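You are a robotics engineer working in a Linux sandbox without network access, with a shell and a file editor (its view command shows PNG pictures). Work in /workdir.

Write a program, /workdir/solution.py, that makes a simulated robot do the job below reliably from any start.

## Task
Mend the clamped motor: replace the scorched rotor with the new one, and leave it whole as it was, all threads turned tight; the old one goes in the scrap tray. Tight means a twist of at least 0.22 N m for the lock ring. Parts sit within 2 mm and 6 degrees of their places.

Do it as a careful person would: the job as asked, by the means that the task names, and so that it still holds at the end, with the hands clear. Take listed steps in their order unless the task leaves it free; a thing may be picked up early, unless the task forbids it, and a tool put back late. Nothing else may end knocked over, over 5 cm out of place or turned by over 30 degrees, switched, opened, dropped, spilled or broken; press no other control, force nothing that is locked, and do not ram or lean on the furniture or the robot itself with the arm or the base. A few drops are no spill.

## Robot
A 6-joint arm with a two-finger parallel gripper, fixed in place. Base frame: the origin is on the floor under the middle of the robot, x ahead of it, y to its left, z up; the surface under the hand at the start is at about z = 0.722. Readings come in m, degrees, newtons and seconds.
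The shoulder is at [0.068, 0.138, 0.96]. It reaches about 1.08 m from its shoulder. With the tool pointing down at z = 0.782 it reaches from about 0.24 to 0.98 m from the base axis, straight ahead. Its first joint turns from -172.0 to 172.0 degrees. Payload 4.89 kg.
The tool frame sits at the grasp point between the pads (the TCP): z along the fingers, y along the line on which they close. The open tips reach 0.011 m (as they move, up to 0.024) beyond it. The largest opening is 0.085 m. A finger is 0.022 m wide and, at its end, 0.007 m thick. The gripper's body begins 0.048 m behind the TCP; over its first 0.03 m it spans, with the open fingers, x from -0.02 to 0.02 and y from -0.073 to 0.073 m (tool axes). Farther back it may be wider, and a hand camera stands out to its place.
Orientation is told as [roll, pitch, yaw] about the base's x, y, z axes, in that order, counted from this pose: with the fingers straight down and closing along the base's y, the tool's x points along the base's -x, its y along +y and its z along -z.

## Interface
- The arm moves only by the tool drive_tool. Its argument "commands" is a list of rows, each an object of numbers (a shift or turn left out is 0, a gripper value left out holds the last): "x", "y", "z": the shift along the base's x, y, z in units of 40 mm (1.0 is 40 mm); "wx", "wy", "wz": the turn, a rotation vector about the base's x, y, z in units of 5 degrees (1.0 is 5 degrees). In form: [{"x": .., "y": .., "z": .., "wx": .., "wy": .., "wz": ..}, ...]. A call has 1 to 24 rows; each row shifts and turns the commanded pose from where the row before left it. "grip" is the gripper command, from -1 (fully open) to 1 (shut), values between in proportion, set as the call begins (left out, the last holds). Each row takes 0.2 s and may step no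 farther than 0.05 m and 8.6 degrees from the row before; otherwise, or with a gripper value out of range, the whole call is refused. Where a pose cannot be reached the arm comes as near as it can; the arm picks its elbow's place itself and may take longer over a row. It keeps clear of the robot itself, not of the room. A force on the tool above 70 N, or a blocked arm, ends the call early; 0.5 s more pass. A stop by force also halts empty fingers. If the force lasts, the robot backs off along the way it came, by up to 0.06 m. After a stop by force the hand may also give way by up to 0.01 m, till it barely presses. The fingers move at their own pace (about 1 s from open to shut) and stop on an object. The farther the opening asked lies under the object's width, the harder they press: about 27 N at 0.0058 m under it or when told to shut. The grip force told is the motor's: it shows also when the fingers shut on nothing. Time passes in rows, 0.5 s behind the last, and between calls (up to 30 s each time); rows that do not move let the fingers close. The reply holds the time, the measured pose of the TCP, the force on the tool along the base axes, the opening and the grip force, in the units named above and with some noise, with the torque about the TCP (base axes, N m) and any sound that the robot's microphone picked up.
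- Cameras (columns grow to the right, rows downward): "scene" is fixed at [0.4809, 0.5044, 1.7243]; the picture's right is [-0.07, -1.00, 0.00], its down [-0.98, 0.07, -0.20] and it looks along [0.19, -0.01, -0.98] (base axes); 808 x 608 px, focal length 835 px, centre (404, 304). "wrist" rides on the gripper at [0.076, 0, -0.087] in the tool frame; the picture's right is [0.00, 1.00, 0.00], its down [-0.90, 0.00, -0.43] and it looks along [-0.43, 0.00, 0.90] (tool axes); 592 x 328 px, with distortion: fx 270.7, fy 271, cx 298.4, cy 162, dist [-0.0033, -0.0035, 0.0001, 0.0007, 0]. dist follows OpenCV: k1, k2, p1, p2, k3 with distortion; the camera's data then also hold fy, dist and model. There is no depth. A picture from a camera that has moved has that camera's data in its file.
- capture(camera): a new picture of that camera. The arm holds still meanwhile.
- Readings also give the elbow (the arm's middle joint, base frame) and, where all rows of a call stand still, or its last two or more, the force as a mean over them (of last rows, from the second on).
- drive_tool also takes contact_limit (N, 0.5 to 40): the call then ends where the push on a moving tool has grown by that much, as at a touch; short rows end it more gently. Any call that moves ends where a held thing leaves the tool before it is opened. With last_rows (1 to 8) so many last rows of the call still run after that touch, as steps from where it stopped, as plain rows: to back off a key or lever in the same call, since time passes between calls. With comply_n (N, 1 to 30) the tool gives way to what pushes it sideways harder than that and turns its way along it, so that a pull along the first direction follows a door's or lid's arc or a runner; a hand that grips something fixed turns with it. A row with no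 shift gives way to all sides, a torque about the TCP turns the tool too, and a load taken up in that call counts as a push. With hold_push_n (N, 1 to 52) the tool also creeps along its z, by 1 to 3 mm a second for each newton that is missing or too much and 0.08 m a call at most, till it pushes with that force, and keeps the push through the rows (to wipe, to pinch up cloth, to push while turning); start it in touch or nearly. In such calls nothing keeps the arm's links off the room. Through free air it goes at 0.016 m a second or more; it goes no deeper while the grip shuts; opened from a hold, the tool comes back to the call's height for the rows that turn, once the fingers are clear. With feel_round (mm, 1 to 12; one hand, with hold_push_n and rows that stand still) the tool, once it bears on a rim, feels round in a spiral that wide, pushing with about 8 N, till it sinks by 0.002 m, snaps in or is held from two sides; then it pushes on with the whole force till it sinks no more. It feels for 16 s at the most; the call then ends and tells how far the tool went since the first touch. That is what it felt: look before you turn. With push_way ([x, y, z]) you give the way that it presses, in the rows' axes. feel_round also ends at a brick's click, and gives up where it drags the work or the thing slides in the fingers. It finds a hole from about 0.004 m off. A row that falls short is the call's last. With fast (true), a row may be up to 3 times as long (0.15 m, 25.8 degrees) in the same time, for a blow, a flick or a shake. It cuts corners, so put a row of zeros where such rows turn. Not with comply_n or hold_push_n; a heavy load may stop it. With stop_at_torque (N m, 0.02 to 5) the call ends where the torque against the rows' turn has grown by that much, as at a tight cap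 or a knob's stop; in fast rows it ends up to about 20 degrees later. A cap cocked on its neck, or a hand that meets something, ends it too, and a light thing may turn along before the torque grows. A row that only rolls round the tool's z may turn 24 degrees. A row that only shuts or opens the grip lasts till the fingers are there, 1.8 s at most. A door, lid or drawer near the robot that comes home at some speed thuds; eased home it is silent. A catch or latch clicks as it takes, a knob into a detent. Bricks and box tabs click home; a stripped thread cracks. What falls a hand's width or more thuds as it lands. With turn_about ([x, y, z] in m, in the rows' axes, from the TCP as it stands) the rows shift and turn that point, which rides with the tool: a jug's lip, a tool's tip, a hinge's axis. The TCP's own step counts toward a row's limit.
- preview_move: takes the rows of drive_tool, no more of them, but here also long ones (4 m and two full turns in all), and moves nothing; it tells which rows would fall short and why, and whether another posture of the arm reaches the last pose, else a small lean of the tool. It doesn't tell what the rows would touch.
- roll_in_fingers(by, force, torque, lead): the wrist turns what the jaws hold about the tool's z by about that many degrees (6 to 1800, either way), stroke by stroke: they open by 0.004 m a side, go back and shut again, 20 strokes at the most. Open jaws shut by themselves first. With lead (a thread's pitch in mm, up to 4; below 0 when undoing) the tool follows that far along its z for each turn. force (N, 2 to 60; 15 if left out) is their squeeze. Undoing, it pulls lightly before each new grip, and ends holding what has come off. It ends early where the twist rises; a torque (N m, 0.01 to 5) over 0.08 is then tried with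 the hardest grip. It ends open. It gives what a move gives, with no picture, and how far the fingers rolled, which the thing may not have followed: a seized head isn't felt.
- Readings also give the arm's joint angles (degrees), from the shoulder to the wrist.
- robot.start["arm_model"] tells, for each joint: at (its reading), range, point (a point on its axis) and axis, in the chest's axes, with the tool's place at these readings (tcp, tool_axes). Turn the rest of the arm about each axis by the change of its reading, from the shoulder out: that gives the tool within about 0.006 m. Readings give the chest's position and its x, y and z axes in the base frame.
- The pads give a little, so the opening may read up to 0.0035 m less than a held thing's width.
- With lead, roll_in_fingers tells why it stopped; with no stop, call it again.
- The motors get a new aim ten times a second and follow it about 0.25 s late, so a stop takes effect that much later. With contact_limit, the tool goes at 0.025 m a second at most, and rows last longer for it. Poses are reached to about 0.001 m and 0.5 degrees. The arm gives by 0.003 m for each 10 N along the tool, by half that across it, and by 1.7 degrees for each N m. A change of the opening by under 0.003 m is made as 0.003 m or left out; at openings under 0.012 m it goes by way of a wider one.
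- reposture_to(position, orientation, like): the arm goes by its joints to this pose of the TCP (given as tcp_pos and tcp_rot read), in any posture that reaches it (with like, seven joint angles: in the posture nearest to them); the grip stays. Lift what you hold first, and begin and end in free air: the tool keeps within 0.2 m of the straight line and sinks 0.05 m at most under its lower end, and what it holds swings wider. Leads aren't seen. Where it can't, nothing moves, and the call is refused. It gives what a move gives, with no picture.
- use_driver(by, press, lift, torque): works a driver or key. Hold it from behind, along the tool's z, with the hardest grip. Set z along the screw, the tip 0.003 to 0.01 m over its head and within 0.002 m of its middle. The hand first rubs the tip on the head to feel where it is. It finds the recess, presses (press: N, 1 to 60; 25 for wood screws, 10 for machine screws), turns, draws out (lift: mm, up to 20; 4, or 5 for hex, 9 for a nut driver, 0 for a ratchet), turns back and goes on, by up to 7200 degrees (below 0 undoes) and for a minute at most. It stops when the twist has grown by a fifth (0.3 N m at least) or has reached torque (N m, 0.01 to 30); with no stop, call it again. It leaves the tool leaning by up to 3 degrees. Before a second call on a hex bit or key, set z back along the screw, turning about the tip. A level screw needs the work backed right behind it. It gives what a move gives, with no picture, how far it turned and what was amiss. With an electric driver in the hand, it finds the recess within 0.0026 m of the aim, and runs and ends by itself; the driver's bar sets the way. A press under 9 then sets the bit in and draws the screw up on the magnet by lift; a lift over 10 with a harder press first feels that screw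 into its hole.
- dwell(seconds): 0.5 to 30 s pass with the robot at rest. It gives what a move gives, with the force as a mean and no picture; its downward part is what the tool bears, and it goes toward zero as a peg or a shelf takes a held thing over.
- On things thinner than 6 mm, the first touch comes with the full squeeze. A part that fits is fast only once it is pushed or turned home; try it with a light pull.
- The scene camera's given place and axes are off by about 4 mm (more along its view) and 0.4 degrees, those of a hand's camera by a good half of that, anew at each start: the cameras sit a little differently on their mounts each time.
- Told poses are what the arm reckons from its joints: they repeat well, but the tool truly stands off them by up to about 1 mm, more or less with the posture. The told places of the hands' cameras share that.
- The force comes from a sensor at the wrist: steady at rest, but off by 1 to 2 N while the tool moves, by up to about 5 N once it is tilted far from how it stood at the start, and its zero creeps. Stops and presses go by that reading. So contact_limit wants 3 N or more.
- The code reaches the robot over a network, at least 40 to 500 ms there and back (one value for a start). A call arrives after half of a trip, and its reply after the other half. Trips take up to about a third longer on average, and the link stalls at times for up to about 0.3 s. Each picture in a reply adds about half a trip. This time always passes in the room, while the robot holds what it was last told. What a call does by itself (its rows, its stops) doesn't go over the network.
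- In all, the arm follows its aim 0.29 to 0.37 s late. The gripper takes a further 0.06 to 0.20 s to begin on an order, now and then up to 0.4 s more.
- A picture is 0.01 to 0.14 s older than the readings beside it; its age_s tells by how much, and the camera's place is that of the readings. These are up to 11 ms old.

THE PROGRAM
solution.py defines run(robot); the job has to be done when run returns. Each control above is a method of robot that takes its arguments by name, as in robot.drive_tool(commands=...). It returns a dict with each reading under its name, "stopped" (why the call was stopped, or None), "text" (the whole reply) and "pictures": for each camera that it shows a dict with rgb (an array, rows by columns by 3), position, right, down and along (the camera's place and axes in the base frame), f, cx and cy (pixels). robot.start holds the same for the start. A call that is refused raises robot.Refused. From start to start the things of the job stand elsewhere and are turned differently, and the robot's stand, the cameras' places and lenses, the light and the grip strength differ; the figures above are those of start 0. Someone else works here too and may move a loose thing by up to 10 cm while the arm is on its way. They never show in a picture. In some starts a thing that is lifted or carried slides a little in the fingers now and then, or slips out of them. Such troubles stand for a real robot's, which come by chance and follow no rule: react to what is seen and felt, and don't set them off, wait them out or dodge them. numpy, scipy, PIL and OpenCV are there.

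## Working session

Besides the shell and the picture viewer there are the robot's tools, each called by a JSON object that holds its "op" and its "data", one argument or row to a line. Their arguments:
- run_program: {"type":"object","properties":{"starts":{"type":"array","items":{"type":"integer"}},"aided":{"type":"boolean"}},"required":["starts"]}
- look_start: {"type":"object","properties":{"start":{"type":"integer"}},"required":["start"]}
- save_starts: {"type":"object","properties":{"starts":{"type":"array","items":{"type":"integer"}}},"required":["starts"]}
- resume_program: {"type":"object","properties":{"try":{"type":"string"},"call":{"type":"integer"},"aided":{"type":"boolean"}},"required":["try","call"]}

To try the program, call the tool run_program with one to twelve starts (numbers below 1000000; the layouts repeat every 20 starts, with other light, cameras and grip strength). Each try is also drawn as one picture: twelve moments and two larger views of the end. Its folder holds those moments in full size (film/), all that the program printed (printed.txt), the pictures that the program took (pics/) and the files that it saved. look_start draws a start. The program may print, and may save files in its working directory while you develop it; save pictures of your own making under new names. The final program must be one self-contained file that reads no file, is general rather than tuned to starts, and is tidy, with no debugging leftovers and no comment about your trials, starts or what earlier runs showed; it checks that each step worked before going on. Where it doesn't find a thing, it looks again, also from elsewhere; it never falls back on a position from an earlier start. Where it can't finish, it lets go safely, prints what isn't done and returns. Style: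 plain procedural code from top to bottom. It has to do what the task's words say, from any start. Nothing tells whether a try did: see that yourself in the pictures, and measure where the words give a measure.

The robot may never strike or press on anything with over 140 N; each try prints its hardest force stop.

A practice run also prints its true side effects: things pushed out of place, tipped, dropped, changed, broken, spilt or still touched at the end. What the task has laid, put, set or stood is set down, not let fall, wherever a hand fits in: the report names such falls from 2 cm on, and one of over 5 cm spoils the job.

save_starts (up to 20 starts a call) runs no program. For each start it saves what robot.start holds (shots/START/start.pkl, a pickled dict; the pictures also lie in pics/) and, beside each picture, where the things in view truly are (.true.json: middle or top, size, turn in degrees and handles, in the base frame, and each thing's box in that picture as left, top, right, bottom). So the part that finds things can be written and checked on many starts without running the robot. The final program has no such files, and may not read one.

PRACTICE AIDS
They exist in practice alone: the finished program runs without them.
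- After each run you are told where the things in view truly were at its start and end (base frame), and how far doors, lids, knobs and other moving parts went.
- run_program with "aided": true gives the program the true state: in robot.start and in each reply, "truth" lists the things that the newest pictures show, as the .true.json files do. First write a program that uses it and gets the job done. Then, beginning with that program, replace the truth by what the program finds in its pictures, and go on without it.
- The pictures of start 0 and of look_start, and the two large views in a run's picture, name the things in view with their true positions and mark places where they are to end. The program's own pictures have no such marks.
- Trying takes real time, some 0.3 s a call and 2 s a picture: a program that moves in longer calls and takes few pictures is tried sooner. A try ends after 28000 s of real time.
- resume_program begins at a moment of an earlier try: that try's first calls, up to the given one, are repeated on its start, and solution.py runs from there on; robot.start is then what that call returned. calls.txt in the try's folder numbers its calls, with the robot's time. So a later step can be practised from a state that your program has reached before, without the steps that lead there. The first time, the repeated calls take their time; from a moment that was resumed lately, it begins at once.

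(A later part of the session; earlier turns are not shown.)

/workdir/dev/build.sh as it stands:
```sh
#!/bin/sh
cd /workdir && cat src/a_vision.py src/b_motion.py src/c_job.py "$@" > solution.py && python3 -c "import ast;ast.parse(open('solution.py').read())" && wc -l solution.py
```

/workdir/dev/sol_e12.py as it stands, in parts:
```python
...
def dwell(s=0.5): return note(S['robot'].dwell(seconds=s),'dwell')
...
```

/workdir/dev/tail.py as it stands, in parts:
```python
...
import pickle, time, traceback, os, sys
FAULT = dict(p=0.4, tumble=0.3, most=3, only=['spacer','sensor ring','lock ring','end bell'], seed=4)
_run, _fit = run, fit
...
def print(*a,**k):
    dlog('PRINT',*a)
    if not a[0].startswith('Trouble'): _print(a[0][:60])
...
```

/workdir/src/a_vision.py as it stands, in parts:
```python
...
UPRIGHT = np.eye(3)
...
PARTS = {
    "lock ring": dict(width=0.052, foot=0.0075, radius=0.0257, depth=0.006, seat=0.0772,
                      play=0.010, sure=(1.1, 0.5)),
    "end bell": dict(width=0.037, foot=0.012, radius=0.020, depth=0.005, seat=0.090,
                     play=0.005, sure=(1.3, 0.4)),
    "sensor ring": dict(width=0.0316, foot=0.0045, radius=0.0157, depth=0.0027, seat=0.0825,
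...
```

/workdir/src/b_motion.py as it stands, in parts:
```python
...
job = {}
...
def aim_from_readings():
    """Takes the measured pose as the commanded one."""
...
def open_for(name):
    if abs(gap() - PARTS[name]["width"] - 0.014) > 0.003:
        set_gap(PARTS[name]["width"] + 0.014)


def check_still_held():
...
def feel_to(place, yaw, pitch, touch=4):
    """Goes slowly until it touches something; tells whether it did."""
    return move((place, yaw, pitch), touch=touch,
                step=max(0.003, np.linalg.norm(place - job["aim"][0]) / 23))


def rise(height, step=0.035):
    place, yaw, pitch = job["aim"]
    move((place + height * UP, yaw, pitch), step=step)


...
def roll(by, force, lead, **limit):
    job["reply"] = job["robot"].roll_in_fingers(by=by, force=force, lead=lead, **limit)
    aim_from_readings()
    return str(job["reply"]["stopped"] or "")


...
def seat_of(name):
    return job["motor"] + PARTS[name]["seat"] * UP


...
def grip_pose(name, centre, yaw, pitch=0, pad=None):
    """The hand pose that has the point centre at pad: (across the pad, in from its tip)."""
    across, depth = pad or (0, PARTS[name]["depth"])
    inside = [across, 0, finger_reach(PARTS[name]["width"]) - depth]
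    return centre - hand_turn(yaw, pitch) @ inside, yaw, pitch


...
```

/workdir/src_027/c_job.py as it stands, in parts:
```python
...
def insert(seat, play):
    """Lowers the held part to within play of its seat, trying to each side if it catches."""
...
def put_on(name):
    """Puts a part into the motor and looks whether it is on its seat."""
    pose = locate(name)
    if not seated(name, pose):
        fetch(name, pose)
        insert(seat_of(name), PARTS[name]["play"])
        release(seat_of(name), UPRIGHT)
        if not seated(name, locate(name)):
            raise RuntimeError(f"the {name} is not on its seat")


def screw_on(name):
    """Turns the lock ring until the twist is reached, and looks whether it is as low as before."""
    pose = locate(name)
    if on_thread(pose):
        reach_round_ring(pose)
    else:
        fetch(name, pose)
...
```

{"op": "resume_program", "data": {
  "try": "027_start807",
  "call": 211,
  "aided": true
}}

```text
start 807: the program ran to its end; ended at 558 s after 6 calls; force stops 0; side effects: none; picture: runs/030_start807/film.png
truly, at the start (base frame, m): new rotor middle [0.715, 0.265, 0.778], turned -90.0 degrees; end bell middle [0.635, 0.4, 0.812], turned -90.0 degrees; lock ring middle [0.635, 0.4, 0.799], turned -90.0 degrees; scorched rotor middle [0.635, 0.4, 0.784], turned -90.0 degrees; scrap tray top [0.676, 0.575, 0.726], turned -93.0 degrees
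truly, at the end (base frame, m): new rotor middle [0.635, 0.4, 0.784], turned -90.0 degrees; end bell middle [0.635, 0.4, 0.812], turned -90.0 degrees; lock ring middle [0.635, 0.4, 0.799], turned -101.0 degrees; scorched rotor middle [0.674, 0.575, 0.736], turned 87.0 degrees; scrap tray top [0.676, 0.575, 0.726], turned -93.0 degrees; scrap tray middle [0.676, 0.575, 0.734], turned -93.0 degrees; motor leaflet middle [0.928, 0.434, 0.855], turned -79.0 degrees; gearbox cover middle [0.72, 0.035, 0.737], turned -90.0 degrees
: [[1.0, -0.0001, 0.0], [0.0001, 1.0, 0.0], [0.0, 0.0, 1.0]]
stopped in row 5: it sank and bears again, or is held from two sides; the commanded pose is now the measured one
feel 462.9 [0.6349, 0.4001, 0.817] [0.0, -0.3, -0.9] [0.9, 1.8, 1.0] 0.0521 stopped in row 5: it sank and bears again, or is held from two sides; the commanded pose is now the measured one
    [('end bell', [0.635, 0.4, 0.812], -90.0, 0), ('lock ring', [0.635, 0.4, 0.802], -90.0, 0)]
roll 532.5 [0.6349, 0.4002, 0.8161] [0.7, 0.3, -131.0] [0.3, 0.4, 0.3] 0.0648 None
    [('end bell', [0.635, 0.4, 0.812], -90.0, 0), ('lock ring', [0.635, 0.4, 0.799], -41.0, 0)]
['fingers rolled: 1030.0', 'strokes: 7']
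roll 557.6 [0.635, 0.4003, 0.8162] [-0.6, 0.0, 46.3] [0.1, 0.4, 0.3] 0.0651 the twist at the wrist rose to the torque asked for
    [('end bell', [0.635, 0.4, 0.812], -90.0, 0), ('lock ring', [0.635, 0.4, 0.799], -101.0, 0)]
['fingers rolled: 37.0', 'strokes: 2']
```

```bash
cd /workdir && python3 - <<'EOF'
import re
p='src/c_job.py'; s=open(p).read()
old='''        insert(seat_of(name), PARTS[name]["play"])
    job["held"] = None
    job["places"][name] = dict(centre=seat_of(name), turn=UPRIGHT)
    stop = ""
    for _ in range(4):
        stop = stop or roll(1800, 15, 1.0, torque=0.35)
    rise(0.035, step=0.01)
'''
new='''        insert(seat_of(name), PARTS[name]["play"])
        feel_in()
    job["held"] = None
    job["places"][name] = dict(centre=seat_of(name), turn=UPRIGHT)
    for _ in range(4):
        stop = roll(1800, 15, 1.0, torque=0.35)
        if stop:
            break
        feel_to(*grip_pose(name, seat_of(name), job["aim"][1]))
    open_for(name)
    rise(0.035, step=0.01)
'''
assert s.count(old)==1
open(p,'w').write(s.replace(old,new))
p='src/b_motion.py'; s=open(p).read()
old='''def rise(height, step=0.035):
'''
new='''def feel_in():
    """Presses the held part down in a small spiral, so that it slips off a rim that it bears on."""
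    job["reply"] = job["robot"].drive_tool(commands=[{}] * 5, hold_push_n=8, feel_round=2)
    aim_from_readings()
    check_still_held()


def rise(height, step=0.035):
'''
assert s.count(old)==1
open(p,'w').write(s.replace(old,new))
EOF
sed -i 's/^FAULT = dict(p=0.4/FAULT = dict(p=0.0/' dev/tail.py && dev/build.sh dev/tail.py && awk 'length>100' src/*.py; cat dev/sum.py
```

```text
1437 solution.py
import sys,glob,re
for f in sorted(sum([glob.glob('runs/%s/log.txt'%(p if '_' in p else p+'_*')) for p in sys.argv[1:]],[])):
    print('==',f.split('/')[1]); last=None; n=0
    for l in open(f):
        l=l.rstrip().replace(', ',',')
        if l.startswith('  PIC'): n=l.split()[1]
        if l.startswith('FAULT'): print(' ',l)
        elif l.startswith('PRINT'):
            if 'slipped' not in l or not inj: print('  P',l[6:].replace('Trouble trying to ','')[:110])
            inj=False
        elif 'RES inspect' in l: print('   #%s'%n,l[16:].replace('yaw/tilt ','').replace('.0,',',').replace('.0]',']'))
        elif re.match(r'\d+ ',l):
            inj='INJECTED' in l or (globals().get('inj') and 'check_still' in l)
            st=l.split()[1].split('/'); k=[s for s in st if s in('turn_up','rearrange','make_room','pick_lying_rotor')]
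            if k and k!=last and st[-1]=='set_gap' and 'pick' in st: print('    >',l.split()[0],'/'.join(k)); last=k
            if not k: last=None
            if 'heard' in l and 'INJ' not in l: print('    H',l.split()[0],l.split()[1][-50:],re.search(r"heard[^']*",l).group(0))
```

{"op": "run_program", "data": {
  "starts": [807,114,605,403,9,13],
  "aided": true
}}

```text
start 807: the program ran to its end; ended at 585 s after 238 calls; force stops 0; side effects: none; picture: runs/031_start807/film.png
truly, at the start (base frame, m): new rotor middle [0.715, 0.265, 0.778], turned -90.0 degrees; end bell middle [0.635, 0.4, 0.812], turned -90.0 degrees; lock ring middle [0.635, 0.4, 0.799], turned -90.0 degrees; scorched rotor middle [0.635, 0.4, 0.784], turned -90.0 degrees; scrap tray top [0.676, 0.575, 0.726], turned -93.0 degrees
truly, at the end (base frame, m): new rotor middle [0.635, 0.4, 0.784], turned -90.0 degrees; end bell middle [0.635, 0.4, 0.812], turned -89.0 degrees; lock ring middle [0.635, 0.4, 0.799], turned 55.0 degrees; scorched rotor middle [0.673, 0.568, 0.736], turned 86.0 degrees; scrap tray top [0.676, 0.576, 0.726], turned -93.0 degrees; scrap tray middle [0.676, 0.576, 0.734], turned -93.0 degrees; motor leaflet middle [0.928, 0.434, 0.855], turned -79.0 degrees; spur retainer middle [0.61, 0.083, 0.729], turned -90.0 degrees; gearbox cover middle [0.72, 0.035, 0.737], turned -90.0 degrees; large blue bearing middle [0.64, 0.025, 0.726], turned -90.0 degrees; small red bearing middle [0.58, 0.025, 0.726], turned -90.0 degrees
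The motor is mended.

start 114: the program ran to its end; ended at 542 s after 226 calls; force stops 0; side effects: none; picture: runs/031_start114/film.png
truly, at the start (base frame, m): new rotor middle [0.865, 0.315, 0.778], turned -90.0 degrees; end bell middle [0.785, 0.45, 0.812], turned -90.0 degrees; lock ring middle [0.785, 0.45, 0.799], turned -90.0 degrees; scrap tray top [0.835, 0.612, 0.726], turned -105.0 degrees; small red bearing middle [0.73, 0.075, 0.726], turned -90.0 degrees; spur retainer middle [0.76, 0.133, 0.729], turned -90.0 degrees; small red bearing middle [0.73, 0.017, 0.726], turned -90.0 degrees
truly, at the end (base frame, m): new rotor middle [0.785, 0.45, 0.784], turned -90.0 degrees; end bell middle [0.785, 0.45, 0.812], turned -90.0 degrees; lock ring middle [0.785, 0.45, 0.799], turned -165.0 degrees; scorched rotor middle [0.836, 0.615, 0.736], turned 76.0 degrees; scrap tray top [0.835, 0.612, 0.726], turned -104.0 degrees; scrap tray middle [0.835, 0.612, 0.734], turned -104.0 degrees; motor leaflet middle [1.073, 0.404, 0.855], turned -95.0 degrees; spur retainer middle [0.76, 0.133, 0.729], turned -90.0 degrees; gearbox cover middle [0.87, 0.085, 0.737], turned -90.0 degrees; large blue bearing middle [0.79, 0.075, 0.726], turned -90.0 degrees; small red bearing middle [0.73, 0.075, 0.726], turned -90.0 degrees
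The motor is mended.

start 605: the program ran to its end; ended at 713 s after 288 calls; force stops 0; side effects: none; picture: runs/031_start605/film.png
truly, at the start (base frame, m): new rotor middle [0.815, 0.215, 0.778], turned -90.0 degrees; end bell middle [0.735, 0.35, 0.812], turned -90.0 degrees; lock ring middle [0.735, 0.35, 0.799], turned -90.0 degrees; scorched rotor middle [0.735, 0.35, 0.784], turned -90.0 degrees; scrap tray top [0.677, 0.473, 0.726], turned -80.0 degrees; spur retainer middle [0.71, 0.033, 0.729], turned -90.0 degrees; small red bearing middle [0.68, -0.025, 0.726], turned -90.0 degrees; large blue bearing middle [0.74, -0.025, 0.726], turned -90.0 degrees; small red bearing middle [0.68, -0.083, 0.726], turned -90.0 degrees
truly, at the end (base frame, m): new rotor middle [0.735, 0.35, 0.784], turned 15.0 degrees; end bell middle [0.735, 0.35, 0.812], turned -90.0 degrees; lock ring middle [0.735, 0.35, 0.799], turned -127.0 degrees; scorched rotor middle [0.674, 0.48, 0.736], turned 100.0 degrees; scrap tray top [0.678, 0.473, 0.726], turned -80.0 degrees; scrap tray middle [0.678, 0.473, 0.734], turned -80.0 degrees; motor leaflet middle [0.99, 0.384, 0.855], turned -88.0 degrees; spur retainer middle [0.71, 0.033, 0.729], turned -90.0 degrees; gearbox cover middle [0.82, -0.015, 0.737], turned -90.0 degrees; large blue bearing middle [0.74, -0.025, 0.726], turned -90.0 degrees
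The motor is mended.

start 403: the program ran to its end; ended at 522 s after 229 calls; force stops 0; side effects: none; picture: runs/031_start403/film.png
truly, at the start (base frame, m): new rotor middle [0.765, 0.215, 0.778], turned -90.0 degrees; end bell middle [0.685, 0.35, 0.812], turned -90.0 degrees; lock ring middle [0.685, 0.35, 0.799], turned -90.0 degrees; scrap tray top [0.737, 0.515, 0.726], turned -81.0 degrees; small red bearing middle [0.63, -0.083, 0.726], turned -90.0 degrees; large blue bearing middle [0.69, -0.083, 0.726], turned -90.0 degrees; small red bearing middle [0.63, -0.025, 0.726], turned -90.0 degrees; large blue bearing middle [0.69, -0.025, 0.726], turned -90.0 degrees; spur retainer middle [0.66, 0.033, 0.729], turned -90.0 degrees; gearbox cover middle [0.77, -0.015, 0.737], turned -90.0 degrees; gearbox case middle [0.825, -0.221, 0.747], turned -90.0 degrees
truly, at the end (base frame, m): new rotor middle [0.685, 0.35, 0.784], turned -90.0 degrees; end bell middle [0.685, 0.35, 0.812], turned -90.0 degrees; lock ring middle [0.685, 0.35, 0.799], turned -120.0 degrees; scorched rotor middle [0.737, 0.507, 0.736], turned 99.0 degrees; scrap tray top [0.737, 0.516, 0.726], turned -81.0 degrees; scrap tray middle [0.737, 0.516, 0.734], turned -81.0 degrees; motor leaflet middle [0.995, 0.381, 0.855], turned -96.0 degrees; spur retainer middle [0.66, 0.033, 0.729], turned -90.0 degrees; gearbox cover middle [0.77, -0.015, 0.737], turned -90.0 degrees; large blue bearing middle [0.69, -0.025, 0.726], turned -90.0 degrees; small red bearing middle [0.63, -0.025, 0.726], turned -90.0 degrees
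The motor is mended.

start 9: the program ran to its end; ended at 516 s after 232 calls; force stops 0; side effects: none; picture: runs/031_start9/film.png
truly, at the start (base frame, m): new rotor middle [0.815, 0.165, 0.778], turned -90.0 degrees; end bell middle [0.735, 0.3, 0.812], turned -90.0 degrees; lock ring middle [0.735, 0.3, 0.799], turned -90.0 degrees; scrap tray top [0.898, 0.194, 0.726], turned -180.0 degrees
truly, at the end (base frame, m): new rotor middle [0.735, 0.3, 0.784], turned -90.0 degrees; end bell middle [0.735, 0.3, 0.812], turned -90.0 degrees; lock ring middle [0.735, 0.3, 0.799], turned -163.0 degrees; scorched rotor middle [0.906, 0.19, 0.736], turned 179.0 degrees; scrap tray top [0.898, 0.194, 0.726], turned -180.0 degrees; scrap tray middle [0.898, 0.194, 0.734], turned -180.0 degrees; motor leaflet middle [1.061, 0.29, 0.855], turned -92.0 degrees; spur retainer middle [0.71, -0.017, 0.729], turned -90.0 degrees; gearbox cover middle [0.82, -0.065, 0.737], turned -90.0 degrees; large blue bearing middle [0.74, -0.075, 0.726], turned -90.0 degrees
The motor is mended.

start 13: the program ran to its end; ended at 536 s after 221 calls; force stops 0; side effects: none; picture: runs/031_start13/film.png
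truly, at the start (base frame, m): new rotor middle [0.715, 0.265, 0.778], turned -90.0 degrees; end bell middle [0.635, 0.4, 0.812], turned -90.0 degrees; lock ring middle [0.635, 0.4, 0.799], turned -90.0 degrees; scorched rotor middle [0.635, 0.4, 0.784], turned -90.0 degrees; scrap tray top [0.607, 0.52, 0.726], turned -71.0 degrees; spur retainer middle [0.61, 0.083, 0.729], turned -90.0 degrees; scrap tray middle [0.607, 0.52, 0.734], turned -71.0 degrees; small red bearing middle [0.58, 0.025, 0.726], turned -90.0 degrees; large blue bearing middle [0.64, 0.025, 0.726], turned -90.0 degrees; gearbox cover middle [0.72, 0.035, 0.737], turned -90.0 degrees
truly, at the end (base frame, m): new rotor middle [0.635, 0.4, 0.784], turned -90.0 degrees; end bell middle [0.635, 0.4, 0.812], turned -90.0 degrees; lock ring middle [0.635, 0.4, 0.799], turned -120.0 degrees; scorched rotor middle [0.601, 0.526, 0.736], turned 109.0 degrees; scrap tray top [0.61, 0.521, 0.726], turned -71.0 degrees; scrap tray middle [0.61, 0.521, 0.734], turned -71.0 degrees; motor leaflet middle [0.947, 0.32, 0.855], turned -91.0 degrees; spur retainer middle [0.61, 0.083, 0.729], turned -90.0 degrees; gearbox cover middle [0.72, 0.035, 0.737], turned -90.0 degrees; large blue bearing middle [0.64, 0.025, 0.726], turned -90.0 degrees; small red bearing middle [0.58, 0.025, 0.726], turned -90.0 degrees
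The motor is mended.
```

```bash
cd /workdir && for r in runs/031_start*; do echo "== $r"; grep -E "screw_on/(insert/feel_to|feel_in|roll|feel_to)" $r/log.txt | cut -d' ' -f1- | sed 's/attempt.screw_on.//' | cut -c1-220; done; python3 dev/sum.py 031 | cut -c1-130
```

```text
== runs/031_start114
216 insert/feel_to/move t=426 [0.7857, 0.451, 0.8189] [-0.2, 0.0, -0.2] F [1.8, -1.0, 0.2] gap 0.0518 stopped in row 18: the force on the tool changed by as much as was ask 
217 feel_in t=440 [0.7861, 0.4504, 0.8178] [0.3, 0.2, -0.5] F [-0.2, 1.0, 1.6] gap 0.0518 stopped in row 5: it sank and bears again, or is held from two sides;  
218 roll t=508 [0.784, 0.4498, 0.8164] [0.4, 0.4, -130.5] F [0.8, -0.1, 0.7] gap 0.0653  ['fingers rolled: 1030.0']
219 feel_to/move t=509 [0.785, 0.4518, 0.8136] [0.4, -0.1, -130.5] F [0.9, -0.1, 0.7] gap 0.0653  
220 roll t=534 [0.785, 0.4507, 0.8137] [-0.2, -0.2, -18.7] F [0.6, 0.3, 0.6] gap 0.0653 the twist at the wrist rose to the torque asked for ['fingers rolled: 107.0']
== runs/031_start13
211 insert/feel_to/move t=412 [0.6352, 0.3995, 0.8173] [-0.1, -0.3, -0.1] F [0.4, -0.1, 0.9] gap 0.0521 stopped in row 19: the force on the tool changed by as much as was ask 
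212 feel_in t=426 [0.6349, 0.3997, 0.8164] [0.1, -0.4, -0.9] F [0.4, 0.7, 1.0] gap 0.0521 stopped in row 5: it sank and bears again, or is held from two sides;  
213 roll t=492 [0.6347, 0.3998, 0.8144] [0.0, 0.3, -130.7] F [0.2, -0.1, -0.2] gap 0.0653  ['fingers rolled: 1030.0']
214 feel_to/move t=493 [0.6346, 0.3996, 0.8133] [0.0, 0.3, -130.7] F [0.1, 0.0, -0.3] gap 0.0653  
215 roll t=527 [0.635, 0.3997, 0.814] [0.1, -0.3, 48.8] F [-0.2, -0.1, 0.1] gap 0.0655 the twist at the wrist rose to the torque asked for ['fingers rolled: 181.0']
== runs/031_start403
219 insert/feel_to/move t=398 [0.686, 0.3502, 0.8174] [-0.1, -0.4, 0.0] F [2.7, 2.0, 0.7] gap 0.0519 stopped in row 19: the force on the tool changed by as much as was ask 
220 feel_in t=413 [0.6859, 0.3504, 0.816] [-0.4, -0.5, 0.4] F [0.7, -0.4, 1.1] gap 0.0519 stopped in row 5: it sank and bears again, or is held from two sides;  
221 roll t=479 [0.6848, 0.35, 0.8124] [0.4, -0.6, -129.2] F [-0.4, 0.7, 0.3] gap 0.0651  ['fingers rolled: 1030.0']
222 feel_to/move t=480 [0.6863, 0.3501, 0.8145] [0.0, 0.1, -129.1] F [-0.3, 0.8, -0.6] gap 0.0651  
223 roll t=514 [0.6848, 0.3499, 0.815] [0.2, -0.5, 49.1] F [-0.4, 0.8, 0.3] gap 0.0657 the twist at the wrist rose to the torque asked for ['fingers rolled: 181.0']
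== runs/031_start605
278 insert/feel_to/move t=599 [0.7358, 0.3502, 0.8175] [-0.2, -0.4, -0.2] F [1.6, 0.3, 0.6] gap 0.0521 stopped in row 18: the force on the tool changed by as much as was ask 
279 feel_in t=612 [0.7358, 0.3502, 0.8173] [0.0, -0.1, 0.3] F [1.4, 0.1, 0.4] gap 0.0521 stopped in row 5: it sank and bears again, or is held from two sides;  
280 roll t=677 [0.7352, 0.35, 0.8152] [-0.3, -0.5, -129.8] F [1.0, -0.4, 0.4] gap 0.0651  ['fingers rolled: 1030.0']
281 feel_to/move t=679 [0.7349, 0.3502, 0.8143] [0.1, 0.0, -129.8] F [0.7, -0.1, 0.3] gap 0.0651  
282 roll t=703 [0.7345, 0.3503, 0.8143] [0.0, -0.2, -47.4] F [1.1, -0.4, 0.1] gap 0.0656 the twist at the wrist rose to the torque asked for ['fingers rolled: 81.0']
== runs/031_start807
228 insert/feel_to/move t=467 [0.635, 0.4002, 0.8176] [-0.1, -0.2, 0.2] F [0.7, -0.4, 0.9] gap 0.0521 stopped in row 19: the force on the tool changed by as much as was ask 
229 feel_in t=481 [0.6349, 0.4002, 0.8175] [0.0, -0.4, -0.8] F [0.4, 1.2, 0.9] gap 0.0521 stopped in row 5: it sank and bears again, or is held from two sides;  
230 roll t=550 [0.6354, 0.3998, 0.8163] [-0.1, 0.1, -130.2] F [0.2, 0.2, 0.0] gap 0.0648  ['fingers rolled: 1030.0']
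231 feel_to/move t=551 [0.6342, 0.3999, 0.8131] [-0.1, 0.1, -130.2] F [0.5, 0.3, -0.1] gap 0.0648  
232 roll t=576 [0.6355, 0.3997, 0.8131] [-0.1, 0.1, -45.3] F [0.2, 0.0, -0.2] gap 0.0651 the twist at the wrist rose to the torque asked for ['fingers rolled: 78.0']
== runs/031_start9
222 insert/feel_to/move t=410 [0.7361, 0.2999, 0.8195] [-0.1, -0.2, -0.1] F [0.2, -0.6, 0.0] gap 0.0512 stopped in row 18: the force on the tool changed by as much as was ask 
223 feel_in t=418 [0.7359, 0.2998, 0.8176] [0.2, -0.4, 0.3] F [1.4, 0.5, 0.7] gap 0.0512 stopped in row 5: it sank and bears again, or is held from two sides;  
224 roll t=483 [0.7348, 0.3001, 0.8145] [0.1, -0.8, -139.9] F [0.3, 0.0, -0.3] gap 0.0643  ['fingers rolled: 1040.0']
225 feel_to/move t=484 [0.7357, 0.3002, 0.8138] [0.0, 0.3, -139.9] F [0.3, -0.2, 0.1] gap 0.0643  
226 roll t=508 [0.7351, 0.2999, 0.814] [0.1, -0.1, -62.0] F [0.0, -0.2, 0.0] gap 0.0643 the twist at the wrist rose to the torque asked for ['fingers rolled: 85.0']
== 031_start114
  P The motor is mended.
== 031_start13
  P The motor is mended.
== 031_start403
  P The motor is mended.
== 031_start605
    H 142 attempt/put_on/insert/travel/move heard: thud,thud
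  P put in the new rotor: the new rotor slipped.
   #32 ('new rotor',) None at [0.735,0.35,0.804] true [([0.755,0.246,0.733],92)]
   #35 new rotor [0.7564,0.2466,0.7318] [-93,90] edge 1.39 col 0.62 true [([0.755,0.246,0.733],92)]
    > 167 rearrange
   #38 new rotor [0.5734,0.158,0.7318] [90,90] edge 1.26 col 0.65 true [([0.572,0.157,0.732],90)]
    > 193 pick_lying_rotor
  P The motor is mended.
== 031_start807
   #45 lock ring [0.5507,0.4507,0.7295] [0,0] edge 1.69 col 0.90 true [([0.55,0.45,0.729],0)]
  P The motor is mended.
== 031_start9
  P take off the lock ring: the lock ring slipped.
   #15 lock ring [0.625,0.2841,0.7295] [0,0] edge 1.67 col 0.90 true [([0.624,0.283,0.729],0)]
  P The motor is mended.
```

```bash
cd /workdir && cat > solution.py <<'EOF'
def yaw(robot):
    return [(x.get("yaw"), x["centre"][2]) for x in robot.capture(camera="wrist")["truth"] if x["name"] == "lock ring"]
def run(robot):
    r = robot.dwell(seconds=1)
    print("open", r["ft_torque"], r["tcp_rot"], yaw(robot))
    r = robot.drive_tool(commands=[{}], grip=1)
    r = robot.dwell(seconds=1)
    print("shut", r["ft_torque"], r["tcp_rot"], r["finger_force"], yaw(robot))
    for i in range(12):
        r = robot.drive_tool(commands=[dict(wz=-0.15), {}, {}])
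        print(i, r["ft_torque"], r["tcp_rot"], r["stopped"], yaw(robot))
        if abs(r["ft_torque"][2]) > 0.42:
            break
EOF
sed -n 213,217p runs/031_start13/calls.txt
```

```text
213 491.5 s roll_in_fingers
214 492.6 s drive_tool
215 527.4 s roll_in_fingers
216 529.0 s drive_tool
217 529.2 s preview_move
```

{"op": "resume_program", "data": {
  "try": "031_start13",
  "call": 215,
  "aided": true
}}

```text
start 13: the program ran to its end; ended at 535 s after 7 calls; force stops 0; side effects: mo lock is still touched; picture: runs/032_start13/film.png
truly, at the start (base frame, m): new rotor middle [0.715, 0.265, 0.778], turned -90.0 degrees; end bell middle [0.635, 0.4, 0.812], turned -90.0 degrees; lock ring middle [0.635, 0.4, 0.799], turned -90.0 degrees; scorched rotor middle [0.635, 0.4, 0.784], turned -90.0 degrees; scrap tray top [0.607, 0.52, 0.726], turned -71.0 degrees; spur retainer middle [0.61, 0.083, 0.729], turned -90.0 degrees; scrap tray middle [0.607, 0.52, 0.734], turned -71.0 degrees; small red bearing middle [0.58, 0.025, 0.726], turned -90.0 degrees; large blue bearing middle [0.64, 0.025, 0.726], turned -90.0 degrees; gearbox cover middle [0.72, 0.035, 0.737], turned -90.0 degrees
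truly, at the end (base frame, m): new rotor middle [0.635, 0.4, 0.784], turned -90.0 degrees; end bell middle [0.635, 0.4, 0.812], turned -90.0 degrees; lock ring middle [0.635, 0.4, 0.799], turned -120.0 degrees; scorched rotor middle [0.601, 0.526, 0.736], turned 109.0 degrees; scrap tray top [0.61, 0.521, 0.726], turned -71.0 degrees; scrap tray middle [0.61, 0.521, 0.734], turned -71.0 degrees; motor leaflet middle [0.947, 0.32, 0.855], turned -91.0 degrees; spur retainer middle [0.61, 0.083, 0.729], turned -90.0 degrees; gearbox cover middle [0.72, 0.035, 0.737], turned -90.0 degrees; small red bearing middle [0.58, 0.025, 0.726], turned -90.0 degrees
open [0.05, -0.01, 0.01] [0.1, -0.3, 48.8] [(-120.0, 0.799)]
shut [0.32, 0.41, -0.07] [0.1, -0.3, 48.8] 24.7 [(-120.0, 0.799)]
0 [-0.18, -0.21, 0.45] [0.2, -0.4, 48.3] None [(-120.0, 0.799)]
```

```bash
cd /workdir && dev/build.sh && cp -r src src_033 && grep -nE "truth|pickle|open\(|TODO|start[0-9 ]" solution.py | head; python3 -m pyflakes solution.py 2>&1 | head
```

```text
1368 solution.py
602:def in_the_open(centre):
994:    grip = flat and in_the_open(centre) and roomiest(name, grips, need=0.004)
1010:    if abs(tilt - 90) > 8 or pose["centre"][2] > TABLE + 0.0125 or not in_the_open(pose["centre"]):
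1096:def lower_and_open():
python3.13: No module named pyflakes
```

{"op": "run_program", "data": {
  "starts": [110,211,312,413,515,616,717,818,919,1020]
}}

```text
start 110: the program ran to its end; ended at 545 s after 220 calls; force stops 0; side effects: none; picture: runs/033_start110/film.png
truly, at the start (base frame, m): new rotor middle [0.865, 0.165, 0.778], turned -90.0 degrees; end bell middle [0.785, 0.3, 0.812], turned -90.0 degrees; lock ring middle [0.785, 0.3, 0.799], turned -90.0 degrees; scorched rotor middle [0.785, 0.3, 0.784], turned -90.0 degrees; scrap tray top [0.746, 0.441, 0.726], turned -69.0 degrees
truly, at the end (base frame, m): new rotor middle [0.785, 0.3, 0.784], turned -90.0 degrees; end bell middle [0.785, 0.3, 0.812], turned -90.0 degrees; lock ring middle [0.785, 0.3, 0.799], turned -103.0 degrees; scorched rotor middle [0.747, 0.441, 0.736], turned 120.0 degrees; scrap tray top [0.745, 0.441, 0.726], turned -69.0 degrees; scrap tray middle [0.745, 0.441, 0.734], turned -69.0 degrees; motor leaflet middle [1.055, 0.392, 0.855], turned -92.0 degrees; spur retainer middle [0.76, -0.017, 0.729], turned -90.0 degrees; gearbox cover middle [0.87, -0.065, 0.737], turned -90.0 degrees; large blue bearing middle [0.79, -0.075, 0.726], turned -90.0 degrees
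The motor is mended.

start 211: the program ran to its end; ended at 466 s after 221 calls; force stops 0; side effects: none; picture: runs/033_start211/film.png
truly, at the start (base frame, m): new rotor middle [0.715, 0.315, 0.778], turned -90.0 degrees; end bell middle [0.635, 0.45, 0.812], turned -90.0 degrees; lock ring middle [0.635, 0.45, 0.799], turned -90.0 degrees; scorched rotor middle [0.635, 0.45, 0.784], turned -90.0 degrees; scrap tray top [0.604, 0.59, 0.726], turned -91.0 degrees
truly, at the end (base frame, m): new rotor middle [0.635, 0.45, 0.784], turned -90.0 degrees; end bell middle [0.635, 0.45, 0.812], turned -90.0 degrees; lock ring middle [0.635, 0.45, 0.799], turned 63.0 degrees; scorched rotor middle [0.599, 0.584, 0.736], turned 89.0 degrees; scrap tray top [0.604, 0.591, 0.726], turned -91.0 degrees; scrap tray middle [0.604, 0.591, 0.734], turned -91.0 degrees; motor leaflet middle [0.894, 0.531, 0.855], turned -87.0 degrees; spur retainer middle [0.61, 0.133, 0.729], turned -90.0 degrees; gearbox cover middle [0.72, 0.085, 0.737], turned -90.0 degrees; large blue bearing middle [0.64, 0.075, 0.726], turned -90.0 degrees
The motor is mended.

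start 312: the program ran to its end; ended at 585 s after 285 calls; force stops 0; side effects: none; picture: runs/033_start312/film.png
truly, at the start (base frame, m): new rotor middle [0.765, 0.265, 0.778], turned -90.0 degrees; end bell middle [0.685, 0.4, 0.812], turned -90.0 degrees; lock ring middle [0.685, 0.4, 0.799], turned -90.0 degrees; scorched rotor middle [0.685, 0.4, 0.784], turned -90.0 degrees; scrap tray top [0.698, 0.59, 0.726], turned -66.0 degrees; small red bearing middle [0.63, -0.033, 0.726], turned -90.0 degrees; large blue bearing middle [0.69, -0.033, 0.726], turned -90.0 degrees; small red bearing middle [0.63, 0.025, 0.726], turned -90.0 degrees; large blue bearing middle [0.69, 0.025, 0.726], turned -90.0 degrees; spur retainer middle [0.66, 0.083, 0.729], turned -90.0 degrees; gearbox cover middle [0.77, 0.035, 0.737], turned -90.0 degrees; gearbox case middle [0.825, -0.171, 0.747], turned -90.0 degrees
truly, at the end (base frame, m): new rotor middle [0.685, 0.4, 0.784], turned -90.0 degrees; end bell middle [0.685, 0.4, 0.812], turned -90.0 degrees; lock ring middle [0.685, 0.4, 0.799], turned -140.0 degrees; scorched rotor middle [0.697, 0.595, 0.736], turned 114.0 degrees; scrap tray top [0.7, 0.591, 0.726], turned -66.0 degrees; scrap tray middle [0.7, 0.591, 0.734], turned -66.0 degrees; motor leaflet middle [0.953, 0.394, 0.855], turned -92.0 degrees; spur retainer middle [0.66, 0.083, 0.729], turned -90.0 degrees; gearbox cover middle [0.77, 0.035, 0.737], turned -90.0 degrees; large blue bearing middle [0.69, 0.025, 0.726], turned -90.0 degrees; small red bearing middle [0.63, 0.025, 0.726], turned -90.0 degrees
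Trouble trying to lay the old rotor in the tray: the old rotor slipped.
Trouble trying to screw the lock ring tight: the lock ring slipped.
The motor is mended.

start 413: the program ran to its end; ended at 527 s after 221 calls; force stops 0; side effects: none; picture: runs/033_start413/film.png
truly, at the start (base frame, m): new rotor middle [0.715, 0.265, 0.778], turned -90.0 degrees; end bell middle [0.635, 0.4, 0.812], turned -90.0 degrees; lock ring middle [0.635, 0.4, 0.799], turned -90.0 degrees; scrap tray top [0.607, 0.52, 0.726], turned -71.0 degrees; scrap tray middle [0.607, 0.52, 0.734], turned -71.0 degrees
truly, at the end (base frame, m): new rotor middle [0.635, 0.4, 0.784], turned -90.0 degrees; end bell middle [0.635, 0.4, 0.812], turned -90.0 degrees; lock ring middle [0.635, 0.4, 0.799], turned -111.0 degrees; scorched rotor middle [0.61, 0.522, 0.736], turned 108.0 degrees; scrap tray top [0.607, 0.52, 0.726], turned -71.0 degrees; scrap tray middle [0.607, 0.52, 0.734], turned -71.0 degrees; motor leaflet middle [0.947, 0.32, 0.855], turned -91.0 degrees; spur retainer middle [0.61, 0.083, 0.729], turned -90.0 degrees; gearbox cover middle [0.72, 0.035, 0.737], turned -90.0 degrees; large blue bearing middle [0.64, 0.025, 0.726], turned -90.0 degrees; small red bearing middle [0.58, 0.025, 0.726], turned -90.0 degrees
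The motor is mended.

start 515: the program ran to its end; ended at 503 s after 230 calls; force stops 0; side effects: none; picture: runs/033_start515/film.png
truly, at the start (base frame, m): new rotor middle [0.715, 0.215, 0.778], turned -90.0 degrees; end bell middle [0.635, 0.35, 0.812], turned -90.0 degrees; lock ring middle [0.635, 0.35, 0.799], turned -90.0 degrees; scorched rotor middle [0.635, 0.35, 0.784], turned -90.0 degrees; scrap tray top [0.576, 0.48, 0.726], turned -100.0 degrees; small red bearing middle [0.58, -0.083, 0.726], turned -90.0 degrees; small red bearing middle [0.58, -0.025, 0.726], turned -90.0 degrees; large blue bearing middle [0.64, -0.083, 0.726], turned -90.0 degrees; spur retainer middle [0.61, 0.033, 0.729], turned -90.0 degrees; large blue bearing middle [0.64, -0.025, 0.726], turned -90.0 degrees; gearbox cover middle [0.72, -0.015, 0.737], turned -90.0 degrees; gearbox case middle [0.775, -0.221, 0.747], turned -90.0 degrees
truly, at the end (base frame, m): new rotor middle [0.635, 0.35, 0.784], turned -90.0 degrees; end bell middle [0.635, 0.35, 0.812], turned -90.0 degrees; lock ring middle [0.635, 0.35, 0.799], turned -149.0 degrees; scorched rotor middle [0.579, 0.474, 0.736], turned 80.0 degrees; scrap tray top [0.576, 0.48, 0.726], turned -100.0 degrees; scrap tray middle [0.576, 0.48, 0.734], turned -100.0 degrees; motor leaflet middle [0.916, 0.323, 0.855], turned -90.0 degrees; spur retainer middle [0.61, 0.033, 0.729], turned -90.0 degrees; gearbox cover middle [0.72, -0.015, 0.737], turned -90.0 degrees; large blue bearing middle [0.64, -0.025, 0.726], turned -90.0 degrees
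The motor is mended.

start 616: the program ran to its end; ended at 593 s after 241 calls; force stops 0; side effects: none; picture: runs/033_start616/film.png
truly, at the start (base frame, m): new rotor middle [0.715, 0.215, 0.778], turned -90.0 degrees; end bell middle [0.635, 0.35, 0.812], turned -90.0 degrees; lock ring middle [0.635, 0.35, 0.799], turned -90.0 degrees; scorched rotor middle [0.635, 0.35, 0.784], turned -90.0 degrees; scrap tray top [0.66, 0.543, 0.726], turned -109.0 degrees
truly, at the end (base frame, m): new rotor middle [0.635, 0.35, 0.784], turned -90.0 degrees; end bell middle [0.635, 0.35, 0.812], turned -90.0 degrees; lock ring middle [0.635, 0.35, 0.799], turned -119.0 degrees; scorched rotor middle [0.657, 0.537, 0.736], turned 72.0 degrees; scrap tray top [0.661, 0.543, 0.726], turned -109.0 degrees; scrap tray middle [0.661, 0.543, 0.734], turned -109.0 degrees; motor leaflet middle [0.923, 0.233, 0.855], turned -98.0 degrees; spur retainer middle [0.61, 0.033, 0.729], turned -90.0 degrees; gearbox cover middle [0.72, -0.015, 0.737], turned -90.0 degrees; large blue bearing middle [0.64, -0.025, 0.726], turned -90.0 degrees; small red bearing middle [0.58, -0.025, 0.726], turned -90.0 degrees
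Trouble trying to put in the new rotor: the new rotor slipped.
The motor is mended.

start 717: the program ran to its end; ended at 519 s after 250 calls; force stops 0; side effects: none; picture: runs/033_start717/film.png
truly, at the start (base frame, m): new rotor middle [0.865, 0.165, 0.778], turned -90.0 degrees; end bell middle [0.785, 0.3, 0.812], turned -90.0 degrees; lock ring middle [0.785, 0.3, 0.799], turned -90.0 degrees; scrap tray top [0.82, 0.461, 0.726], turned -77.0 degrees
truly, at the end (base frame, m): new rotor middle [0.785, 0.3, 0.784], turned -90.0 degrees; end bell middle [0.785, 0.3, 0.812], turned -90.0 degrees; lock ring middle [0.785, 0.3, 0.799], turned -158.0 degrees; scorched rotor middle [0.819, 0.454, 0.736], turned 104.0 degrees; scrap tray top [0.82, 0.461, 0.726], turned -77.0 degrees; scrap tray middle [0.82, 0.461, 0.734], turned -77.0 degrees; motor leaflet middle [1.039, 0.231, 0.855], turned -89.0 degrees; spur retainer middle [0.76, -0.017, 0.729], turned -90.0 degrees; gearbox cover middle [0.87, -0.065, 0.737], turned -90.0 degrees; large blue bearing middle [0.79, -0.075, 0.726], turned -90.0 degrees
Trouble trying to put in the new rotor: the new rotor slipped.
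The motor is mended.

start 818: the program ran to its end; ended at 493 s after 225 calls; force stops 0; side effects: none; picture: runs/033_start818/film.png
truly, at the start (base frame, m): new rotor middle [0.715, 0.215, 0.778], turned -90.0 degrees; end bell middle [0.635, 0.35, 0.812], turned -90.0 degrees; lock ring middle [0.635, 0.35, 0.799], turned -90.0 degrees; scorched rotor middle [0.635, 0.35, 0.784], turned -90.0 degrees; scrap tray top [0.715, 0.503, 0.726], turned -89.0 degrees
truly, at the end (base frame, m): new rotor middle [0.635, 0.35, 0.784], turned -90.0 degrees; end bell middle [0.635, 0.35, 0.812], turned -90.0 degrees; lock ring middle [0.635, 0.35, 0.799], turned -123.0 degrees; scorched rotor middle [0.713, 0.495, 0.736], turned 89.0 degrees; scrap tray top [0.715, 0.502, 0.726], turned -89.0 degrees; scrap tray middle [0.715, 0.502, 0.734], turned -89.0 degrees; motor leaflet middle [0.916, 0.357, 0.855], turned -86.0 degrees; spur retainer middle [0.61, 0.033, 0.729], turned -90.0 degrees; gearbox cover middle [0.72, -0.015, 0.737], turned -90.0 degrees; large blue bearing middle [0.64, -0.025, 0.726], turned -90.0 degrees
The motor is mended.

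start 919: the program ran to its end; ended at 535 s after 236 calls; force stops 0; side effects: none; picture: runs/033_start919/film.png
truly, at the start (base frame, m): new rotor middle [0.765, 0.115, 0.778], turned -90.0 degrees; end bell middle [0.685, 0.25, 0.812], turned -90.0 degrees; lock ring middle [0.685, 0.25, 0.799], turned -90.0 degrees; scorched rotor middle [0.685, 0.25, 0.784], turned -90.0 degrees; scrap tray top [0.734, 0.384, 0.726], turned -93.0 degrees; small red bearing middle [0.63, -0.183, 0.726], turned -90.0 degrees; small red bearing middle [0.63, -0.125, 0.726], turned -90.0 degrees; large blue bearing middle [0.69, -0.183, 0.726], turned -90.0 degrees; large blue bearing middle [0.69, -0.125, 0.726], turned -90.0 degrees; spur retainer middle [0.66, -0.067, 0.729], turned -90.0 degrees
truly, at the end (base frame, m): new rotor middle [0.685, 0.25, 0.784], turned -90.0 degrees; end bell middle [0.685, 0.25, 0.812], turned -89.0 degrees; lock ring middle [0.685, 0.25, 0.799], turned -109.0 degrees; scorched rotor middle [0.734, 0.383, 0.736], turned 87.0 degrees; scrap tray top [0.734, 0.385, 0.726], turned -93.0 degrees; scrap tray middle [0.734, 0.385, 0.734], turned -93.0 degrees; motor leaflet middle [0.976, 0.247, 0.855], turned -83.0 degrees; spur retainer middle [0.66, -0.067, 0.729], turned -90.0 degrees; gearbox cover middle [0.77, -0.115, 0.737], turned -90.0 degrees; large blue bearing middle [0.69, -0.125, 0.726], turned -90.0 degrees; small red bearing middle [0.63, -0.125, 0.726], turned -90.0 degrees
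The motor is mended.

start 1020: the program ran to its end; ended at 496 s after 231 calls; force stops 0; side effects: none; picture: runs/033_start1020/film.png
truly, at the start (base frame, m): new rotor middle [0.765, 0.315, 0.778], turned -90.0 degrees; end bell middle [0.685, 0.45, 0.812], turned -90.0 degrees; lock ring middle [0.685, 0.45, 0.799], turned -90.0 degrees; scorched rotor middle [0.685, 0.45, 0.784], turned -90.0 degrees; scrap tray top [0.729, 0.626, 0.726], turned -105.0 degrees; small red bearing middle [0.63, 0.017, 0.726], turned -90.0 degrees; small red bearing middle [0.63, 0.075, 0.726], turned -90.0 degrees; large blue bearing middle [0.69, 0.017, 0.726], turned -90.0 degrees; large blue bearing middle [0.69, 0.075, 0.726], turned -90.0 degrees; spur retainer middle [0.66, 0.133, 0.729], turned -90.0 degrees; gearbox cover middle [0.77, 0.085, 0.737], turned -90.0 degrees; gearbox case middle [0.825, -0.121, 0.747], turned -90.0 degrees
truly, at the end (base frame, m): new rotor middle [0.685, 0.45, 0.784], turned -90.0 degrees; end bell middle [0.685, 0.45, 0.812], turned -90.0 degrees; lock ring middle [0.685, 0.45, 0.799], turned 59.0 degrees; scorched rotor middle [0.727, 0.622, 0.736], turned 75.0 degrees; scrap tray top [0.729, 0.627, 0.726], turned -105.0 degrees; scrap tray middle [0.729, 0.627, 0.734], turned -105.0 degrees; motor leaflet middle [0.965, 0.498, 0.855], turned -97.0 degrees; spur retainer middle [0.66, 0.133, 0.729], turned -90.0 degrees; gearbox cover middle [0.77, 0.085, 0.737], turned -90.0 degrees; large blue bearing middle [0.69, 0.075, 0.726], turned -90.0 degrees
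The motor is mended.
```

View /workdir/runs/033_start312/film.png

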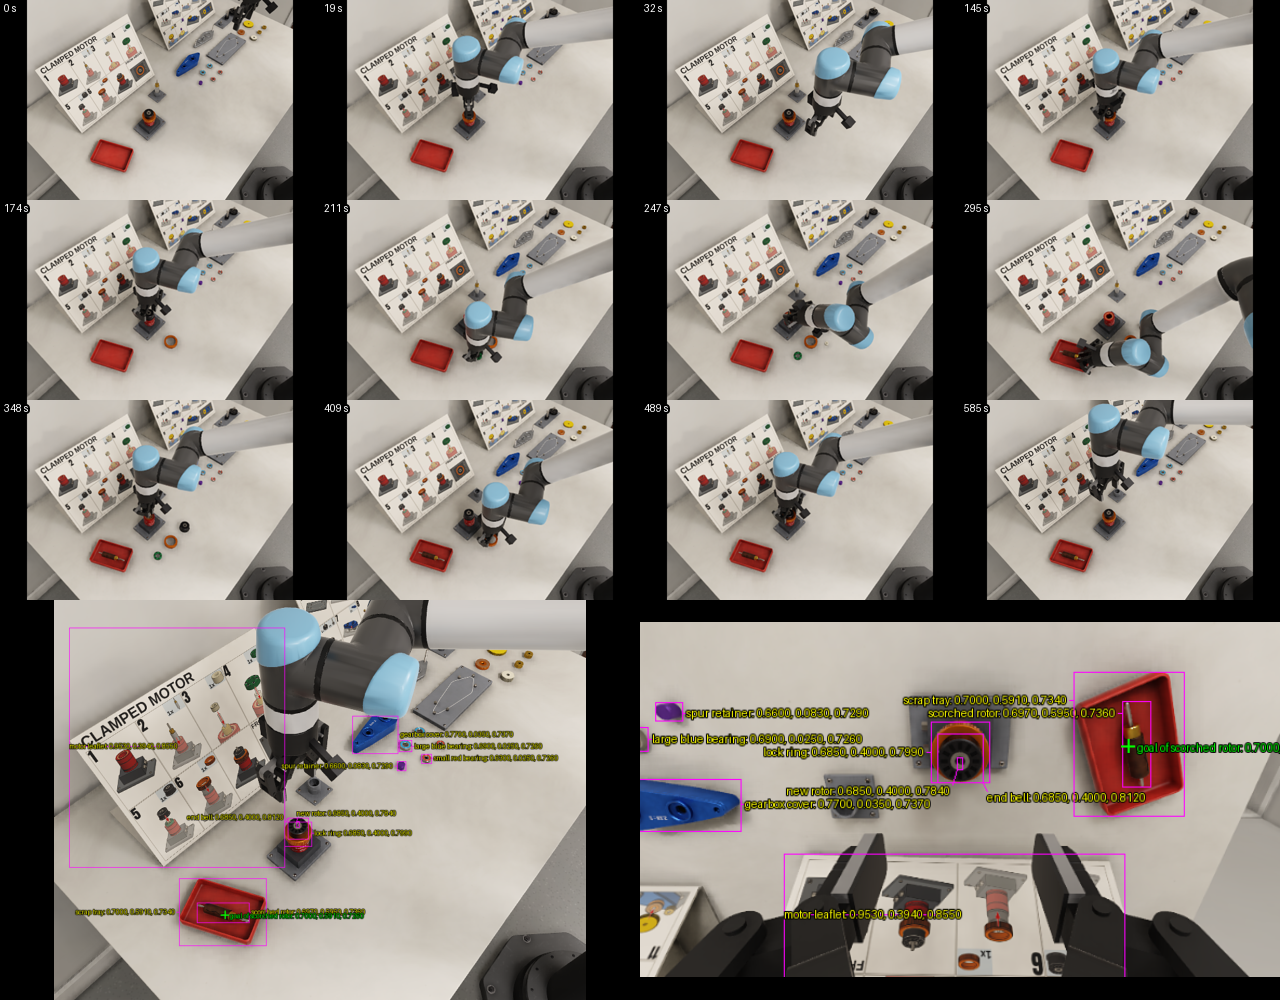

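```bash
cd /workdir && for r in runs/033_start*; do echo "$r $(ls $r/pics/*.png | wc -l) $(tail -n 3 $r/printed.txt | tr '\n' '|')"; done; ls runs/033_start312/pics | tail -20 | tr '\n' ' '; cat dev/sheet.py
```

```text
runs/033_start1020 49 The motor is mended.|
runs/033_start110 47 The motor is mended.|
runs/033_start211 47 The motor is mended.|
runs/033_start312 59 Trouble trying to lay the old rotor in the tray: the old rotor slipped.|Trouble trying to screw the lock ring tight: the lock ring slipped.|The motor is mended.|
runs/033_start413 47 The motor is mended.|
runs/033_start515 50 The motor is mended.|
runs/033_start616 50 Trouble trying to put in the new rotor: the new rotor slipped.|The motor is mended.|
runs/033_start717 52 Trouble trying to put in the new rotor: the new rotor slipped.|The motor is mended.|
runs/033_start818 48 The motor is mended.|
runs/033_start919 49 The motor is mended.|
266_wrist.json 266_wrist.png 269_wrist.json 269_wrist.png 273_wrist.json 273_wrist.png 277_wrist.json 277_wrist.png 282_wrist.json 282_wrist.png 286_wrist.json 286_wrist.png 292_wrist.json 292_wrist.png 295_wrist.json 295_wrist.png 299_wrist.json 299_wrist.png 311_wrist.json 311_wrist.png # sheet of raw pictures: python3 dev/sheet.py out.png cols run:n ...
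import sys,pickle,numpy as np,cv2
ims=[]
for a in sys.argv[3:]:
    run,n=a.split(':')[:2]
    d=pickle.load(open('runs/%s/%03d.pkl'%(run,int(n)),'rb')); pic=list(d['pictures'].values())[0]
    im=np.ascontiguousarray(pic['rgb'][...,::-1])
    if im.shape[0]!=328:
        im=cv2.resize(im[60:508],(592,328),interpolation=cv2.INTER_AREA)
    cv2.putText(im,a+' '+'/'.join(d['stack'][-3:-1]),(4,14),0,.45,(255,0,0),1); ims.append(im)
c=int(sys.argv[2])
while len(ims)%c: ims.append(0*ims[0])
cv2.imwrite(sys.argv[1],np.vstack([np.hstack(ims[i:i+c]) for i in range(0,len(ims),c)]))
```

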